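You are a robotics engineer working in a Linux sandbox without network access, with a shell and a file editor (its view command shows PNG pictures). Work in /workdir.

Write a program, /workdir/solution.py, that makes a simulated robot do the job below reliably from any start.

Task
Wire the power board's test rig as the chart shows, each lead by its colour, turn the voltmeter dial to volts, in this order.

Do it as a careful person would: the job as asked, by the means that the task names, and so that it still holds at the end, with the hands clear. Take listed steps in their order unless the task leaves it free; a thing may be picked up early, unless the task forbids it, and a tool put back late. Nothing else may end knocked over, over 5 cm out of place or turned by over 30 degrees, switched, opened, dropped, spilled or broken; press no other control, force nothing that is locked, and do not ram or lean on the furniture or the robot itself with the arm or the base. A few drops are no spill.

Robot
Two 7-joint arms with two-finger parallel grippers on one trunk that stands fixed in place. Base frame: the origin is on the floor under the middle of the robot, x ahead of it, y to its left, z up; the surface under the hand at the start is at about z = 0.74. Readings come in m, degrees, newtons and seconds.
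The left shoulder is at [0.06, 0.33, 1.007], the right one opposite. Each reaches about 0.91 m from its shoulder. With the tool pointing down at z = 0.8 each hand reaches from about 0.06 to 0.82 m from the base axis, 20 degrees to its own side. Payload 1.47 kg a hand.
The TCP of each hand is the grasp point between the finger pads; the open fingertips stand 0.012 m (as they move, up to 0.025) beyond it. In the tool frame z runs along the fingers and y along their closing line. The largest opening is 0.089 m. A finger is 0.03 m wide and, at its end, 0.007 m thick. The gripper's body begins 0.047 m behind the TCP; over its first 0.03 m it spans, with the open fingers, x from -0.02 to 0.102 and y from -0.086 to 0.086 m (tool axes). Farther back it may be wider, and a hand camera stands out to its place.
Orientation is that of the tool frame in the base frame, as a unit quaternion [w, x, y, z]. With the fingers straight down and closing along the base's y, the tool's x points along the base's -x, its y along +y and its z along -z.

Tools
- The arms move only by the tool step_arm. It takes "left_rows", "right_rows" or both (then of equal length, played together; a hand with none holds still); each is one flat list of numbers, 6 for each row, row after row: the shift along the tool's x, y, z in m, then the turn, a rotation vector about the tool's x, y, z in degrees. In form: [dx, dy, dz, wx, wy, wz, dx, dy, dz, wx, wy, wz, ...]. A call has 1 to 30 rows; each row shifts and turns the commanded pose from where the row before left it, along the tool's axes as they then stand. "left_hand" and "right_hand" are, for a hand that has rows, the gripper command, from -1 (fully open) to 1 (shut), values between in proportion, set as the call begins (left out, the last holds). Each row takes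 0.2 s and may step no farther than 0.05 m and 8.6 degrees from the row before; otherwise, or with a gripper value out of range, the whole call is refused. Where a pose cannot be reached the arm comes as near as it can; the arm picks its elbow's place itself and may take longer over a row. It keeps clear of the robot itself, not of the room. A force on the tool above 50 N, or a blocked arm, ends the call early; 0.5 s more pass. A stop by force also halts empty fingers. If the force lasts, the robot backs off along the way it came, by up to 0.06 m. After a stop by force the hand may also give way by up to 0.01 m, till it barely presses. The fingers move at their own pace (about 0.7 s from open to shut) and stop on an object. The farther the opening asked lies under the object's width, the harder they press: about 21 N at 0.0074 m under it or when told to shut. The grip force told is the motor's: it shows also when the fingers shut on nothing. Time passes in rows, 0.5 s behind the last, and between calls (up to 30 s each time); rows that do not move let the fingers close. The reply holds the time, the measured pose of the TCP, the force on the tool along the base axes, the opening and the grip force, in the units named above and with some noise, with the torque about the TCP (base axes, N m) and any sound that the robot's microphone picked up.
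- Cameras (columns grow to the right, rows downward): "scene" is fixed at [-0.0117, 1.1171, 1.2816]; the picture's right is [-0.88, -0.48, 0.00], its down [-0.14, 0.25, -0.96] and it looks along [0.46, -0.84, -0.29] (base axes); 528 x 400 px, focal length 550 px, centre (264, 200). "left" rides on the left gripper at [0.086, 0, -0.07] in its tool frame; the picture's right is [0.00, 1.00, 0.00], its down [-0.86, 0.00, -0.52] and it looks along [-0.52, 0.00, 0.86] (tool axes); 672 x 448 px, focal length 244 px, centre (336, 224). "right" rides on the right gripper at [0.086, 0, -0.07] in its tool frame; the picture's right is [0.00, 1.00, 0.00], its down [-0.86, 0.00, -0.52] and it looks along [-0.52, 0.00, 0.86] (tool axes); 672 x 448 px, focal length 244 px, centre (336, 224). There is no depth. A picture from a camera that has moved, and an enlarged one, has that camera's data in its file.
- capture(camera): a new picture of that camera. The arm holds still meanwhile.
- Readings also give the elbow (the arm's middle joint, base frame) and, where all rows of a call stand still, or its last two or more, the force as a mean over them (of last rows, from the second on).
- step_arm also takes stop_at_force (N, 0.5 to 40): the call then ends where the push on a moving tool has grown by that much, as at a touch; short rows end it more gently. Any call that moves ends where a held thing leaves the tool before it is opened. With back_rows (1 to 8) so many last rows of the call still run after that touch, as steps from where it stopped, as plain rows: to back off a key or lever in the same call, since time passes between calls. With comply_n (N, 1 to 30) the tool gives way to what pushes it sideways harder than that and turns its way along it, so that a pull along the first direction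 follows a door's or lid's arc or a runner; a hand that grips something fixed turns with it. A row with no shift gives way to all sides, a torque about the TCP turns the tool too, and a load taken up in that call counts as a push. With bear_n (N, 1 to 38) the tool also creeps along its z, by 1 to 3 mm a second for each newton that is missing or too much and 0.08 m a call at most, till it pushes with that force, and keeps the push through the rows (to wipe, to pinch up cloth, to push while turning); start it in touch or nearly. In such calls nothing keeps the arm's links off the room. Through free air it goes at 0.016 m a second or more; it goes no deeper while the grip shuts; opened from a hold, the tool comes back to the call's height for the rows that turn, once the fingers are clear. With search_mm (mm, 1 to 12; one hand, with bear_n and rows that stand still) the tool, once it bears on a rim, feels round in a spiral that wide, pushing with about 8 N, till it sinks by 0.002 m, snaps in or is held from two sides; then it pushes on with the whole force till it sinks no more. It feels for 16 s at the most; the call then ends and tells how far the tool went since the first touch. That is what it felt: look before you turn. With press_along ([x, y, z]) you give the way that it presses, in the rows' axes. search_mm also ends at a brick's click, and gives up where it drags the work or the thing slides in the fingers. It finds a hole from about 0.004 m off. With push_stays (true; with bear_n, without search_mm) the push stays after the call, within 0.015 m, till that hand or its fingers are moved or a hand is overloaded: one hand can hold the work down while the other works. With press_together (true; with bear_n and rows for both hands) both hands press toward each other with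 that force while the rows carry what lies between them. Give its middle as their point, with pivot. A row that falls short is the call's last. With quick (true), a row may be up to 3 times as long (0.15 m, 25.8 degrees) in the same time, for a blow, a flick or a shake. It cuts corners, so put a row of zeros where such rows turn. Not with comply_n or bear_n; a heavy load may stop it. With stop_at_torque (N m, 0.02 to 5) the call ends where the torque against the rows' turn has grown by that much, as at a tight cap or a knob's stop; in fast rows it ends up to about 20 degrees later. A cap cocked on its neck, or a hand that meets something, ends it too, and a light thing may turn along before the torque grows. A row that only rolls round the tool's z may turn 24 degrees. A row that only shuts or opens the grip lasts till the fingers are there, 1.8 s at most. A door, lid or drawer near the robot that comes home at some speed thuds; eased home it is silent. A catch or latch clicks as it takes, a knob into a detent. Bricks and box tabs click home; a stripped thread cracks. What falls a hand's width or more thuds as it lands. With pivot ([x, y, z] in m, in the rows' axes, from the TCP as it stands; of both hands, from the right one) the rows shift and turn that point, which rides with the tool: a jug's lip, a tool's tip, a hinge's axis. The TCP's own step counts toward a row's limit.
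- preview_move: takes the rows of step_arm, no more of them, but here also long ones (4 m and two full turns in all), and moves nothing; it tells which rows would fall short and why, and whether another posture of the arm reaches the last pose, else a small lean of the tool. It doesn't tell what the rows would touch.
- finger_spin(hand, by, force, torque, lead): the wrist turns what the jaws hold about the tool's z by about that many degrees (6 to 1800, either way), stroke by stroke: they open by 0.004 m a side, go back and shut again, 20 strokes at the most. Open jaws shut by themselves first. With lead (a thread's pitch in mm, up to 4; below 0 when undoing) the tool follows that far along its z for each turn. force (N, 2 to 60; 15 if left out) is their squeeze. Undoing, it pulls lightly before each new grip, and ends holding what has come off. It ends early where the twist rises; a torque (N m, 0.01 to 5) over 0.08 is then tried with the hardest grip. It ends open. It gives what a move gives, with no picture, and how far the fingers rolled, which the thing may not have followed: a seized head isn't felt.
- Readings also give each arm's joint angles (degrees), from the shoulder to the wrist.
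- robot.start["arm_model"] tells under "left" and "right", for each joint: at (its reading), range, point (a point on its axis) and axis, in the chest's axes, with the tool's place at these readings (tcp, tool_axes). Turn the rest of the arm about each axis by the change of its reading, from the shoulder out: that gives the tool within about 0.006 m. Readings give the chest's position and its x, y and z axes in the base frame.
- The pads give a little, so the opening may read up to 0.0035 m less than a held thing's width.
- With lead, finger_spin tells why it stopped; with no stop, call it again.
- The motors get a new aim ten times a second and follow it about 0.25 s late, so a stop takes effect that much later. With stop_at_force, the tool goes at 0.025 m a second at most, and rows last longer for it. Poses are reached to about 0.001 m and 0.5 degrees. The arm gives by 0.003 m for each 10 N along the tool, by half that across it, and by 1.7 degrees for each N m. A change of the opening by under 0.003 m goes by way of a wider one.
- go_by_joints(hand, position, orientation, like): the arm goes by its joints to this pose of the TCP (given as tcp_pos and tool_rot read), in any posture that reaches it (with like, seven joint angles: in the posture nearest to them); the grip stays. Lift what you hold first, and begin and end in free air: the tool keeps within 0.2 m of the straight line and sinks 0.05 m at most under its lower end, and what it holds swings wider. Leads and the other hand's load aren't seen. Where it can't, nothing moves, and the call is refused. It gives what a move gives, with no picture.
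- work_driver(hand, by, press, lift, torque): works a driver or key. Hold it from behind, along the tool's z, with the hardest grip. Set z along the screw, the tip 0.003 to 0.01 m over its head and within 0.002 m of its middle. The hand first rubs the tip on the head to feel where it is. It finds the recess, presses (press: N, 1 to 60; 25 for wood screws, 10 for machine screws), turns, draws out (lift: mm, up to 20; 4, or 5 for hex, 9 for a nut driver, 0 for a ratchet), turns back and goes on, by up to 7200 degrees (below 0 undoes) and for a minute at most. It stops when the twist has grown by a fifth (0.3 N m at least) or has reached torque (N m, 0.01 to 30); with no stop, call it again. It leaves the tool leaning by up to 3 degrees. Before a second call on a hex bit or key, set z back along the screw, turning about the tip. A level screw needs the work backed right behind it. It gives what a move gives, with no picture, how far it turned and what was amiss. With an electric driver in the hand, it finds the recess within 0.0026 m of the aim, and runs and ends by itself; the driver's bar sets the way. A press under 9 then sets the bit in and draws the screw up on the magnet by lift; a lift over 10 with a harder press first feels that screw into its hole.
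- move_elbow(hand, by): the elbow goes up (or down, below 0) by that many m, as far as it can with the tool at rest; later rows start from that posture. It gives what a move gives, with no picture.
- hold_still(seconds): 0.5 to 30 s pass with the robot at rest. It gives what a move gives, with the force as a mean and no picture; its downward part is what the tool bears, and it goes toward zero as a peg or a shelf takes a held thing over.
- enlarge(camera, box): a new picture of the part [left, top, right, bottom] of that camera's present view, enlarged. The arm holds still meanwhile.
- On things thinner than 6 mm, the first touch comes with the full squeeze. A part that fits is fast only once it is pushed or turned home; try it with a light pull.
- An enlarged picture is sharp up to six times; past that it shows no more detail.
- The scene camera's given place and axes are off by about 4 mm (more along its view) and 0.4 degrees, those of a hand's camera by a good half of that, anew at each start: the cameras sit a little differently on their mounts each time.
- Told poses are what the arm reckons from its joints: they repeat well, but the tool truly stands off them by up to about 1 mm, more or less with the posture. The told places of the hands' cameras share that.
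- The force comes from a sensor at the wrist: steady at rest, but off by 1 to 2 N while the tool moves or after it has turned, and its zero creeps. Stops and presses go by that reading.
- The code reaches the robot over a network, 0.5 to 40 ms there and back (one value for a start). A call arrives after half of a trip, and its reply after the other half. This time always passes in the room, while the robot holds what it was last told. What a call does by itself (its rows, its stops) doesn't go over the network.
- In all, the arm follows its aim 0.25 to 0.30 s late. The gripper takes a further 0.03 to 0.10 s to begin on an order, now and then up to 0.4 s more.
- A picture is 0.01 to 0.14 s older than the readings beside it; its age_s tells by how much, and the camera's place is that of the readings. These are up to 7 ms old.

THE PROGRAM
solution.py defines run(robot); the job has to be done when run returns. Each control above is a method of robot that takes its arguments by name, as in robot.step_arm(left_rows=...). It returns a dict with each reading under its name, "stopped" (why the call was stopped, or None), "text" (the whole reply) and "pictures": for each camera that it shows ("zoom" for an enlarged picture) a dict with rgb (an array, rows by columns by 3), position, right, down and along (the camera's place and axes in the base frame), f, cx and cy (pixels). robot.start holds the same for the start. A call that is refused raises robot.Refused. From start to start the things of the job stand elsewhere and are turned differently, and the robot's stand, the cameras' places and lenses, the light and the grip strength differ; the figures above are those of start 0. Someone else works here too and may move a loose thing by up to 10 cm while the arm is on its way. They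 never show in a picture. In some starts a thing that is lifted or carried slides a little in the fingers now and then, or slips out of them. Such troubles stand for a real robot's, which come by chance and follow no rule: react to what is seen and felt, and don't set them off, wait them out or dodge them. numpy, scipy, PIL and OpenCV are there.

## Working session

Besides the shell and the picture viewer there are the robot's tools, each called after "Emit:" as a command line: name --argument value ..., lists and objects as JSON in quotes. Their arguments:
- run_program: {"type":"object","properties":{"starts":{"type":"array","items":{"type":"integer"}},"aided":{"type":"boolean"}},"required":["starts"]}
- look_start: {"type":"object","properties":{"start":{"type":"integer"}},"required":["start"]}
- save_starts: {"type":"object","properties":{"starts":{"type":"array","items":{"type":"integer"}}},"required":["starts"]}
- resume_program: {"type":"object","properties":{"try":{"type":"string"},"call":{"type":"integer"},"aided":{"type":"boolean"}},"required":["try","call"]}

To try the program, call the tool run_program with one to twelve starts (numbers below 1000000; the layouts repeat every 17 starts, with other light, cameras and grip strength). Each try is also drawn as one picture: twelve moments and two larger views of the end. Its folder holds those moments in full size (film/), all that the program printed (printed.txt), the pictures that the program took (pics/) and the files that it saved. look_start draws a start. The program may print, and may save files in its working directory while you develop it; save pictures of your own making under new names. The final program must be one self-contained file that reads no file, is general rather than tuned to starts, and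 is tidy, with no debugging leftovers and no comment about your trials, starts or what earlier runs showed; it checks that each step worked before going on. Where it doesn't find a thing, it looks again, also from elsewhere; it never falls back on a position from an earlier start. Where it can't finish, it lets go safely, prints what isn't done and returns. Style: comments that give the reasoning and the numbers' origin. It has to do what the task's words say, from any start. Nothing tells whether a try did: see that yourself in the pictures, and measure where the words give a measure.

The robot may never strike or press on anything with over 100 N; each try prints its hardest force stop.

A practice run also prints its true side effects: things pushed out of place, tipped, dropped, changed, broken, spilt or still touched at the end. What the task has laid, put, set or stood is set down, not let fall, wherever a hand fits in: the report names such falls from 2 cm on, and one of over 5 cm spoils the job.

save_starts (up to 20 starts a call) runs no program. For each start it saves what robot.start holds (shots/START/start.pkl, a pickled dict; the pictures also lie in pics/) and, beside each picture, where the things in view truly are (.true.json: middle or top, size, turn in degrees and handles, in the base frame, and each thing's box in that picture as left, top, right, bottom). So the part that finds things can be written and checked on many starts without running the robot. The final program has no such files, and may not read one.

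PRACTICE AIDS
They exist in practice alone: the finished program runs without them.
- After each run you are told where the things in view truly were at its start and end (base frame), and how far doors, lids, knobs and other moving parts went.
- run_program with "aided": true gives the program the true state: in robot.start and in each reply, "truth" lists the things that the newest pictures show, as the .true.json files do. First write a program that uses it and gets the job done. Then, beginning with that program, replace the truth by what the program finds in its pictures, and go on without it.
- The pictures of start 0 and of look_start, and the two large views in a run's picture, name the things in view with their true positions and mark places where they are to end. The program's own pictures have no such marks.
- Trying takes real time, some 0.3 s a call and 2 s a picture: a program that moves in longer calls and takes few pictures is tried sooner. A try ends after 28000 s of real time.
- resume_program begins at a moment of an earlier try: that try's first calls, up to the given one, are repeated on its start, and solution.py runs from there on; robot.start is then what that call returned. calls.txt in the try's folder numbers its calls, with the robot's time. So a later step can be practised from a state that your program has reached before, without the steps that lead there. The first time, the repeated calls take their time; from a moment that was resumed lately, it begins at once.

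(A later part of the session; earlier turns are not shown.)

```bash
cd /workdir && cat src/50_leads.py src/55_grips.py
```

```text
# ---------------------------------------------------------------- the leads on the table
# A lead is a chain of nodes from pin tip to pin tip: 15 mm of pin, 30 of body (12 mm thick) and
# 10 of sleeve at each end, and 0.42 m of 4 mm cable between.

LINK, NODES, PIN = 0.01, 54, 0.015
BODY, CABLE = 3, 6      # the nodes at the body's middle and where the bare cable begins
PLUG_RADII = [0.002, 0.004, 0.006, 0.006, 0.006, 0.004]
RADII = np.array(PLUG_RADII + [0.002] * (NODES - 2 * CABLE) + PLUG_RADII[::-1])
STRIDE = 0.005          # of tracing
BARE, UNSEEN = -1, -2   # labels of the map beside the indices of COLOURS
MAP_CORNER, MAP_PIXEL, MAP_SIZE = np.array([0.0, 0.65]), 0.001, (1300, 480)
MAP_PLACES = MAP_CORNER - np.moveaxis(np.indices(MAP_SIZE[::-1]), 0, -1) * MAP_PIXEL


def map_pixels(points):
    """(row, column) of table points."""
    return (MAP_CORNER - points) / MAP_PIXEL


def sample(image, points, order=1):
    return ndimage.map_coordinates(image, np.moveaxis(map_pixels(points), -1, 0), order=order, mode="nearest")


def resampled(line, count):
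    run = np.r_[0, np.cumsum(np.linalg.norm(np.diff(line, axis=0), axis=1))]
    return np.column_stack([np.interp(np.linspace(0, run[-1], count), run, axis) for axis in line.T])


def at_nodes(values, nodes):
    """Values along a chain (last but one axis), also between its nodes."""
    whole = np.clip(np.floor(nodes).astype(int), 0, NODES - 2)
    part = np.asarray(nodes - whole)[..., None]
    return values[..., whole, :] * (1 - part) + values[..., whole + 1, :] * part


def meets(points, others, within=0.007):
    """Which of these points lie on the others; along two lines that cross, they are never 7 mm apart."""
    return cKDTree(others[:, :2]).query(points, distance_upper_bound=within)[0] < within


class TableMap:
    """The table from above: its edges, and for each view which lead shows at each pixel."""

    def __init__(self, views, height):
        self.height, self.level = height, height + 0.004      # between a cable's middle and a plug's
        self.near, self.right, self.left = self.find_edges(views)
        self.views, self.greys, self.layers = [], [], []
        for view in views:
            self.add(view)

    def flatten(self, view):
        return view.flatten(np.r_[MAP_CORNER, self.level], -Y * MAP_PIXEL, -X * MAP_PIXEL, MAP_SIZE)

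    def beyond_edges(self, points):
        """How far points are beyond the near, the right and the left edge."""
        return np.stack([self.near - points[..., 0], self.right - points[..., 1], points[..., 1] - self.left], -1)

    def inside(self, points, margin):
        return (self.beyond_edges(points).max(-1) < -margin) & (points[..., 0] < -0.003)

    def find_edges(self, views):
        """The table ends where its colour, taken from before the sockets, gives out."""
        middle = np.abs(MAP_PLACES - [-0.14, 0.0]) < [0.11, 0.3]
        alike, seen = np.zeros((2, *MAP_SIZE[::-1]), bool)
        for flat, covered in map(self.flatten, views):
            ratio = (flat + 1) / np.median(flat[covered & middle.all(-1)], 0)
            light = ratio.mean(2)
            alike |= covered & (np.ptp(ratio, axis=2) < 0.3 * light) & (light > 0.6) & (light < 1.6)
            seen |= covered

        def last(axis, start, step):
            within = seen & middle[..., axis]
            share = (alike & within).sum(axis) / (within.sum(axis) + 1e-9)
            off = np.convolve(share[start::step] < 0.75, np.ones(15), "valid") == 15    # wider than any plug
            return start + step * (off.argmax() if off.any() else len(off))

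        row, column = np.round(map_pixels(np.array([-0.2, 0.0]))).astype(int)
        right, left = (MAP_CORNER[1] - last(0, column + 300 * step, step) * MAP_PIXEL for step in (1, -1))
        return MAP_CORNER[0] - last(1, row, 1) * MAP_PIXEL, right, left

    def add(self, view, round_about=None):
        """Of a close view only 0.055 m round its aim is taken: farther out the hand's own fingers show."""
        flat, seen = self.flatten(view)
        seen &= self.inside(MAP_PLACES, 0.002)
        if round_about is not None:
            seen &= np.linalg.norm(MAP_PLACES - round_about, axis=2) < 0.055
        if not seen.any():
            return
        grey = np.median(flat[seen], 0)
        light = np.where(seen, (flat / grey).mean(2), 1.0)
        # The table's own shading: a median over 60 mm passes over cables and plugs.
        shade = cv2.medianBlur(np.clip(light[::2, ::2] * 128, 1, 255).astype(np.uint8), 31) / np.float32(128)
        ratio = flat / (grey * cv2.resize(shade, MAP_SIZE)[..., None])
        labels = colour_of(ratio, 0.6).astype(np.int8)      # black has 0.4 of the table's brightness
        # A black plug's 6 mm top facet may shine as bright as the table; its flanks stay dark.
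        disc = cv2.getStructuringElement(cv2.MORPH_ELLIPSE, (9, 9))
        dark = cv2.morphologyEx(ratio.max(2), cv2.MORPH_OPEN, disc) < 0.55
        labels[dark & (labels == BARE)] = COLOURS.index("black")
        cross = cv2.getStructuringElement(cv2.MORPH_CROSS, (3, 3))
        for index in range(len(COLOURS)):
            # Specks, scratches and the shadow along a cable are thinner than a cable.
            mine = (labels == index).astype(np.uint8)
            labels[mine > cv2.morphologyEx(mine, cv2.MORPH_OPEN, cross)] = BARE
        labels[~ndimage.binary_erosion(seen)] = UNSEEN
        self.views.append(view)
        self.greys.append(grey)
        self.layers.append(labels)

    def shows_plug(self, colour, socket):
        """Whether a plug of this colour stands out from the socket."""
        view, grey = min(zip(self.views, self.greys), key=lambda each: abs(each[0].position[1] - socket[1]))
        pixels = view.project(socket + corners(np.arange(-0.03, -0.011, 0.003), (-0.003, 0, 0.003), [0.003]))
        seen = cv2.remap(view.rgb, pixels[None].astype(np.float32), None, cv2.INTER_LINEAR)
        return np.mean(colour_of(seen / grey, 0.75) == COLOURS.index(colour)) > 0.4


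class Sheet:
    """What shows of one lead, each pixel from the view that is nearest to it.

    A raised cable shows at different places in different views and would vanish in their seam, so within
    0.13 m of the lead's wired sockets, where it is raised, the view nearest to the socket goes first."""

    def __init__(self, table, colour, wired):
        self.table, stands_for = table, MAP_PLACES.copy()
        if len(wired):
            apart = np.linalg.norm(MAP_PLACES[..., None, :] - wired[:, :2] + [0.04, 0], axis=3)
            stands_for[..., 1] = np.where(apart.min(2) < 0.13, wired[apart.argmin(2), 1], MAP_PLACES[..., 1])
        self.eyes = np.array([view.position for view in table.views])
        # Height counts threefold, which puts a close view before all others.
        self.source = np.argmin([np.linalg.norm(stands_for - eye[:2], axis=2) + 3 * eye[2] + 9 * (labels == UNSEEN)
                                 for eye, labels in zip(self.eyes, table.layers)], 0)
        labels = np.choose(self.source, table.layers)
        self.own = labels == COLOURS.index(colour)
        # 1 on this lead, 0 on the bare table, a half where it may be hidden.
        self.evidence = cv2.GaussianBlur(np.where(self.own, 1, 0.5 * (labels != BARE)).astype(np.float32), (0, 0), 0.9)

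    def at_height(self, points, heights):
        """Where things that show at these places of the map are, if they are so high over the table."""
        eyes = self.eyes[sample(self.source, points, 0)]
        share = (self.table.height + heights - self.table.level) / (eyes[:, 2] - self.table.level)
        return points + share[:, None] * (eyes[:, :2] - points)


def plug_pattern():
    """Points round a plug's body (along, across) with weights: above 0 for its colour, below for none."""
    parts = [(np.arange(-14, 15, 2), (-5, -2.5, 0, 2.5, 5), 1.0), (np.arange(-12, 13, 3), (-8.5, 8.5), -0.45),
             ((19, 21), (-5, -3.5, 3.5, 5), -0.2), ((34, 37, 40), (-1.5, 0, 1.5), -0.15),
             ((-20, -23, -26), (-6, 6), -0.15), (np.arange(-35, -16, 3), (-1, 0, 1), 0.4)]
    points = [list(itertools.product(along, across)) for along, across, _ in parts]
    weights = np.concatenate([np.full(len(p), part[2] / len(p)) for p, part in zip(points, parts)])
    return np.vstack(points) / 1000, weights, len(points[0])


def find_plugs(sheet, wired):
    """The loose plugs beside those in the sockets wired, as (middle of the body, yaw of the pin, whether sure)."""
    own, evidence, (pattern, weights, in_body) = sheet.own.astype(np.float32), sheet.evidence.copy(), plug_pattern()
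    raised = sheet.at_height(MAP_PLACES[sheet.own], SOCKET_HEIGHT)
    for socket in wired:
        own[sheet.own] *= (np.abs(raised - socket[:2]) > [0.04, 0.009]).any(1)

    def spots(poses):
        along = heading(poses[:, 2])[:, None]
        return poses[:, None, :2] + pattern[:, :1] * along + pattern[:, 1:] * along[..., ::-1] * [-1, 1]

    def best_of(poses):
        return poses[(sample(evidence, spots(poses)) @ weights).argmax()]

    plugs = []
    while len(plugs) + len(wired) < 2 and own.any():
        thickness = cv2.GaussianBlur(own, (0, 0), 4.0)[::2, ::2]      # 0.85 on a plug, 0.4 on a cable
        thick = MAP_PLACES[::2, ::2][thickness >= min(0.5, thickness.max())][:1500]
        pose = best_of(np.array([(*point, yaw) for point in thick for yaw in range(-180, 180, 10)]))
        for shift, angle in ((0.001, 3.0), (0.0003, 1.0)):
            pose = best_of(pose + np.array(list(itertools.product(range(-3, 4), repeat=3))) * [shift, shift, angle])
        body = spots(pose[None])[0, :in_body]
        sure = sample(evidence, body).mean() > 0.72 and sample(own, body).mean() > 0.5
        # Its flanks show at the height of its axis; its front, seen from behind, at that of its top.
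        axis, top = sheet.at_height(np.tile(pose[:2], (2, 1)), np.array([0.006, 0.012]))
        if sure or len(plugs) + len(wired) == 0:      # a doubtful one at least gives a place to trace the cable from
            plugs.append((axis + min(0.0, (top - axis) @ heading(pose[2])) * heading(pose[2]), wrap(pose[2]), sure))
        if not sure:
            break
        # What this plug explains is no evidence for the next, and no evidence against one that touches it.
        taken = (np.abs(local(MAP_PLACES, pose[:2], pose[2])) < [0.019, 0.0065]).all(-1)
        own[taken], evidence[taken] = 0.0, 0.2
    return plugs


def follow_cable(gain, start, yaw, steps):
    """A beam search along a cable, stride by stride; yields the paths, their last yaws and their scores."""
    bends = np.array([-26, -16, -8, -3, 0, 3, 8, 16, 26])
    paths, yaws, scores = np.array([[start]]), np.array([yaw]), np.zeros(1)
    for step in range(steps):
        parent = np.repeat(np.arange(len(paths)), len(bends))
        yaws = (yaws[:, None] + bends).ravel()
        tips = paths[parent, -1] + STRIDE * heading(yaws)
        scores = (scores[:, None] - (bends / 60) ** 2).ravel() + sample(gain, tips)
        order = np.argsort(-scores)
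        cells = np.round(np.column_stack([tips / 0.004, wrap(yaws) / 25])).astype(int) @ [10 ** 6, 10 ** 3, 1]
        best = order[np.sort(np.unique(cells[order], return_index=True)[1])[:300]]
        paths = np.concatenate([paths[parent[best]], tips[best, None]], 1)
        yaws, scores = yaws[best], scores[best]
        if step > 8:    # running along its own track explains nothing new
            scores -= 0.35 * (np.abs(paths[:, :-7] - paths[:, -1:]).max(2).min(1) < 0.003)
        yield paths, yaws, scores


def trace_cable(evidence, starts):
    """The likeliest way of a cable from the (place, yaw) of one or both of its ends."""
    gain = np.minimum(cv2.GaussianBlur(evidence, (0, 0), 1.2), 0.85) - 0.55
    if len(starts) == 1:
        paths, _, scores = max(follow_cable(gain, *starts[0], 92), key=lambda beam: beam[2].max())
        return paths[scores.argmax()]
    # From both ends to a meeting near the middle, which also bridges a loop that hangs over the edge.
    best, best_score = None, -np.inf
    halves = (list(follow_cable(gain, *start, 46))[35:] for start in starts)
    for (a, yaws_a, scores_a), (b, yaws_b, scores_b) in zip(*halves):
        gap = np.linalg.norm(a[:, None, -1] - b[None, :, -1], axis=2)
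        scores = scores_a[:, None] + scores_b - 150 * gap - (wrap(yaws_a[:, None] - yaws_b - 180) / 90) ** 2
        i, j = np.unravel_index(scores.argmax(), scores.shape)
        if scores[i, j] > best_score:
            best, best_score = np.vstack([a[i, :-1], b[j, -2::-1]]), scores[i, j]
    return best


def hanging(nodes):
    """Height over the table of the nodes that follow a plug in its socket: the cable is down after 0.11 m."""
    return 0.002 + 0.04 * (1 + np.cos(np.pi * np.clip((nodes - CABLE + 0.5) * LINK / 0.11, 0, 1))) / 2


@dataclass
class Lead:
    colour: str
    chain: np.ndarray
    homes: tuple     # for each end the socket that it is in, or None
    found: tuple     # for each end whether its plug was made out
    shows: np.ndarray    # for each node the least evidence along its 10 mm

    def flipped(self):
        return Lead(self.colour, self.chain[::-1], self.homes[::-1], self.found[::-1], self.shows[::-1])

    def under(self, other):
        """The nodes where this lead's colour breaks off at the other one; pins and wired plugs don't count."""
        broken = (self.shows < 0.7) & (self.heights() < 0.035)      # a clear cable has 0.8, a crossed one 0.5
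        return np.flatnonzero((broken & meets(self.chain, other.chain, 0.013))[2:-2]) + 2

    def heights(self):
        nodes = np.arange(NODES)
        raised = [hanging(n) for n, home in zip((nodes, nodes[::-1]), self.homes) if home is not None]
        return np.max([RADII, *raised], 0)


def run_on(cable, table):
    """A cable that was traced from one end, run on to its whole length: straight on, or out over the edge."""
    beyond = table.beyond_edges(cable[-1])
    outward = np.array([[-1, 0], [0, -1], [0, 1]])[beyond.argmax()]
    way = outward if beyond.max() > -0.025 else unit(cable[-1] - cable[-6])
    steps = round((NODES - 1 - CABLE - BODY) * LINK / STRIDE)
    return np.vstack([cable, cable[-1] + STRIDE * np.arange(1, steps)[:, None] * way])[:steps + 1]


def find_lead(table, colour, homes, sockets):
    """The lead of this colour, of which the sockets in homes already hold plugs; or None."""
    wired = sockets[list(homes)]
    sheet = Sheet(table, colour, wired)
    own = MAP_PLACES[sheet.own]
    if len(own) < 200:      # 50 mm of cable
        return None
    ends = [(socket[:2] - [0.015, 0], 0.0, True) for socket in wired] + find_plugs(sheet, wired)
    homes = (*homes, None, None)[:2]
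    shown = []      # where each end's cable shows in the map: a raised one seems nearer to the boxes
    for (middle, yaw, _), home in zip(ends, homes):
        sleeve = middle - 0.028 * heading(yaw)
        if home is not None:
            sleeve = own[np.linalg.norm(sheet.at_height(own, SOCKET_HEIGHT) - sleeve, axis=1).argmin()]
        shown.append((sleeve, yaw + 180))
    cable = trace_cable(sheet.evidence, shown)
    if len(cable) < 8:
        return None
    if len(ends) < 2:
        cable = run_on(cable, table)
        ends.append((cable[-1], yaw_of(cable[-1] - cable[-6]), False))
        cable = cable[:-6]
    plugs = [middle + LINK * (BODY - np.arange(CABLE))[:, None] * heading(yaw) for middle, yaw, _ in ends]
    chain = np.vstack([plugs[0], resampled(cable, NODES - 2 * CABLE), plugs[1][::-1]])
    shows = sample(sheet.evidence, at_nodes(chain, np.arange(NODES)[:, None] + np.linspace(-0.5, 0.5, 11))).min(1)
    lead = Lead(colour, chain, homes, tuple(sure for *_, sure in ends), shows)
    chain[CABLE:-CABLE] = sheet.at_height(chain[CABLE:-CABLE], lead.heights()[CABLE:-CABLE])
    return lead


# ---------------------------------------------------------------- where a hand can grip

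PINCH = 0.019            # from the TCP to a lying plug's axis, with the fingertips on the table
FINGER_HALF_WIDTH, FINGER_THICKNESS = 0.015, 0.0087      # the latter with its pad
LEAN = 6.0               # for plugging in: it keeps the gripper's body off the lamp's bulb
REACH = 0.70             # from the shoulder to the wrist, seen from above, with the fingers down
PLUG_NODES = (BODY + 0.6, BODY + 1.2)    # fingers here don't stand out before the body
CABLE_NODES = range(CABLE + 1, NODES - CABLE - 1)
# Corners of the hand (ahead of, beside and over the pinch): fingers, knuckles, body, block, camera.
HAND_OUTLINE = np.array([[0.015, 0.025, 0], [-0.015, 0.025, 0], [0.015, 0.063, 0.06], [-0.015, 0.063, 0.06],
                         [0.038, 0.056, 0.066], [-0.038, 0.056, 0.066], [0.06, 0.04, 0.104], [-0.11, 0.035, 0.075]])


def hand_pose(place, height, yaw, lean):
    """The TCP's pose that puts the pinch at this place and height."""
    axes = tool_axes(yaw, lean)
    return np.r_[place, height] - PINCH * axes[:, 2], axes


def farthest(yaw, lean):
    """The x up to which the pinch may go. The boxes are up to 0.1 m high; the bulb stands 0.025 m back."""
    ahead, beside, over = HAND_OUTLINE.T
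    facing = heading(np.asarray(yaw)[..., None])
    out = (ahead - over * np.sin(np.radians(lean))) * facing[..., 0] + beside * np.abs(facing[..., 1])
    return (np.where(over < 0.1, -0.004, 0.018) - out).min(-1)


def wound(hand, yaw, laps=0):
    """The yaw as the wrist winds to it. Inward it goes little way, outward so far that a second lap begins."""
    return SIDE[hand] * ((SIDE[hand] * yaw + 160) % 360 - 160 + 360 * laps)


def facing_at(chains, node):
    """Place of a node, and the yaw from there toward the chain's first pin."""
    return at_nodes(chains, node), yaw_of(at_nodes(chains, node - 1.2) - at_nodes(chains, node + 0.8))


FINE = np.arange(0, NODES - 0.9, 0.5)


def outline(lead, chains=None):
    """A lead as (x, y, radius) every 5 mm; where it hangs, its place is less sure and the fingers are thicker."""
    radii = RADII + 0.003 * (lead.heights() > 0.01)
    chains = lead.chain if chains is None else chains
    return at_nodes(np.concatenate([chains, 0 * chains[..., :1] + radii[:, None]], -1), FINE)


def gaps(place, yaw, opening, things):
    """How far each (x, y, radius) stays from the fingers and the space between them."""
    to, facing = things[..., :2] - place[..., None, :], heading(yaw)[..., None, :]
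    along = np.abs((to * facing).sum(-1)) - FINGER_HALF_WIDTH
    across = np.abs((to * facing[..., ::-1] * [-1, 1]).sum(-1)) - opening / 2 - FINGER_THICKNESS
    inside = np.minimum(np.maximum(along, across), 0)
    return np.hypot(np.maximum(along, 0), np.maximum(across, 0)) + inside - things[..., 2]


def doubt(margin, spread):
    """The chance that a margin, known to about this spread, is in truth used up."""
    return 0.5 - 0.5 * np.tanh(margin / spread)


@dataclass
class Grip:
    lead: Lead
    node: float
    hand: str
    laps: int
    place: np.ndarray
    yaw: float
    lean: float
    opening: float
    risk: float = 0.0
    pinned: bool = False     # whether something lies over the plug's front or close to it

    @property
    def thickness(self):
        return 2 * np.interp(self.node, np.arange(NODES), RADII)

    @property
    def ahead(self):
        """The yaw that faces the sockets in this grip's lap of the wrist."""
        return wound(self.hand, 0.0, self.laps)

    def way_to(self, place, yaw, count=8):
        """(x, y, yaw) along a straight way that gives way to the boxes where the hand turns near them."""
        way = np.linspace([*self.place, self.yaw], [*place, yaw], count + 1)[1:]
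        way[:, 0] = np.minimum(way[:, 0], farthest(way[:, 2], self.lean))
        return way

    def before(self, socket, gap):
        """The pinch's place with the pin's tip this far before the socket."""
        return socket[:2] - [self.node * LINK + gap, 0]

    def way_to_socket(self, socket):
        """Back and along at x = -0.1, where the wired cables are well down, then up to the socket."""
        back = np.array([min(self.place[0], -0.1), self.place[1], self.yaw])
        along = replace(self, place=back[:2]).way_to([-0.1, socket[1]], self.ahead)
        return np.vstack([back, along, [*self.before(socket, 0.02), self.ahead]])


# ---------------------------------------------------------------- how a lead follows the hand

BENDING_LENGTH = 0.1     # over which the cable bends against its own friction
PLUG_FRICTION = 5.0      # of a body's node, in those of a cable's node
SET_SHARE = 0.9          # of a bend that the cable has taken on for good
AIR = 0.6                # a cable lifted by h (m) is off the table for this times the root of h


def drag(grip, ways, lift, let_go):
    """The lead's chain after the hand has gone each of these ways, and let go if so: a rod with dry friction.

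    The unknowns are the links' angles and the held node's place, so the rod can't stretch. In each stage
    it moves so that friction's work and the bending energy are least together (reweighted least squares)."""
    lead, node, nodes = grip.lead, int(round(grip.node)), np.arange(NODES)
    links = np.diff(lead.chain, axis=0)
    lengths = np.linalg.norm(links, axis=1)[:, None]
    first = np.r_[lead.chain[node], np.unwrap(np.radians(yaw_of(links)))]
    spans = np.column_stack([np.ones((NODES, 2)), (nodes[:-1] < nodes[:, None]) * 1.0 - (nodes[:-1] < node)])
    joints, rigid = np.diff(np.eye(NODES + 1)[2:], axis=0), RADII[1:-1] > 0.003
    stiffness = np.where(rigid, 300, 1) * BENDING_LENGTH ** 3 / LINK ** 2
    bending = (joints.T * stiffness) @ joints
    at_rest = (joints @ first * np.where(rigid, 1, SET_SHARE) * stiffness) @ joints
    wired = (nodes < CABLE) & (lead.homes[0] is not None) | (nodes[::-1] < CABLE) & (lead.homes[1] is not None)
    ways = np.concatenate([np.zeros((len(ways), 1, 3)), ways - [*grip.place, grip.yaw]], 1)
    ways = np.stack([ways[:, :-1] + share * np.diff(ways, axis=1) for share in (0.5, 1.0)], 2).reshape(len(ways), -1, 3)
    state, chains = np.tile(first, (len(ways), 1)), np.tile(lead.chain, (len(ways), 1, 1))
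    for stage in range(ways.shape[1] + 3 * let_go):
        holding, moved = stage < ways.shape[1], ways[:, min(stage, ways.shape[1] - 1)]
        held = holding * np.r_[1e9, 1e9, 1e3 * np.isin(nodes[:-1], (node - 1, node))]
        aim = first + np.column_stack([moved[:, :2], np.radians(moved[:, [2] * (NODES - 1)])])
        in_air = holding & (np.abs(nodes - node) * LINK < AIR * np.sqrt(lift)) | (lead.heights() > 0.007)
        friction = np.where(in_air, 0.03, np.where(RADII > 0.005, PLUG_FRICTION, 1.0))
        before, slips = np.where(wired[:, None], lead.chain, chains), np.full(chains.shape[:2], 0.005)
        for _ in range(5):
            steps = heading(np.degrees(state[:, 2:])) * lengths
            sideways = np.concatenate([np.tile(np.eye(2), (len(ways), 1, 1)), steps[..., ::-1] * [-1, 1]], 1)
            pulls = spans.T * np.where(wired, 2e5, friction / np.maximum(slips, 0.0005))[:, None]
            slope = (pulls @ (chains - before) * sideways).sum(2) + state @ bending - at_rest + held * (state - aim)
            curvature = pulls @ spans * (sideways @ np.swapaxes(sideways, 1, 2)) + bending + np.diag(held)
            change = np.linalg.solve(curvature, slope[..., None])[..., 0]
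            state = state - change / np.maximum(np.abs(change).max(1, keepdims=True) / 0.6, 1)
            chains = state[:, None, :2] + spans[:, 2:] @ (heading(np.degrees(state[:, 2:])) * lengths)
            slips = np.linalg.norm(chains - before, axis=2)
    return chains
```

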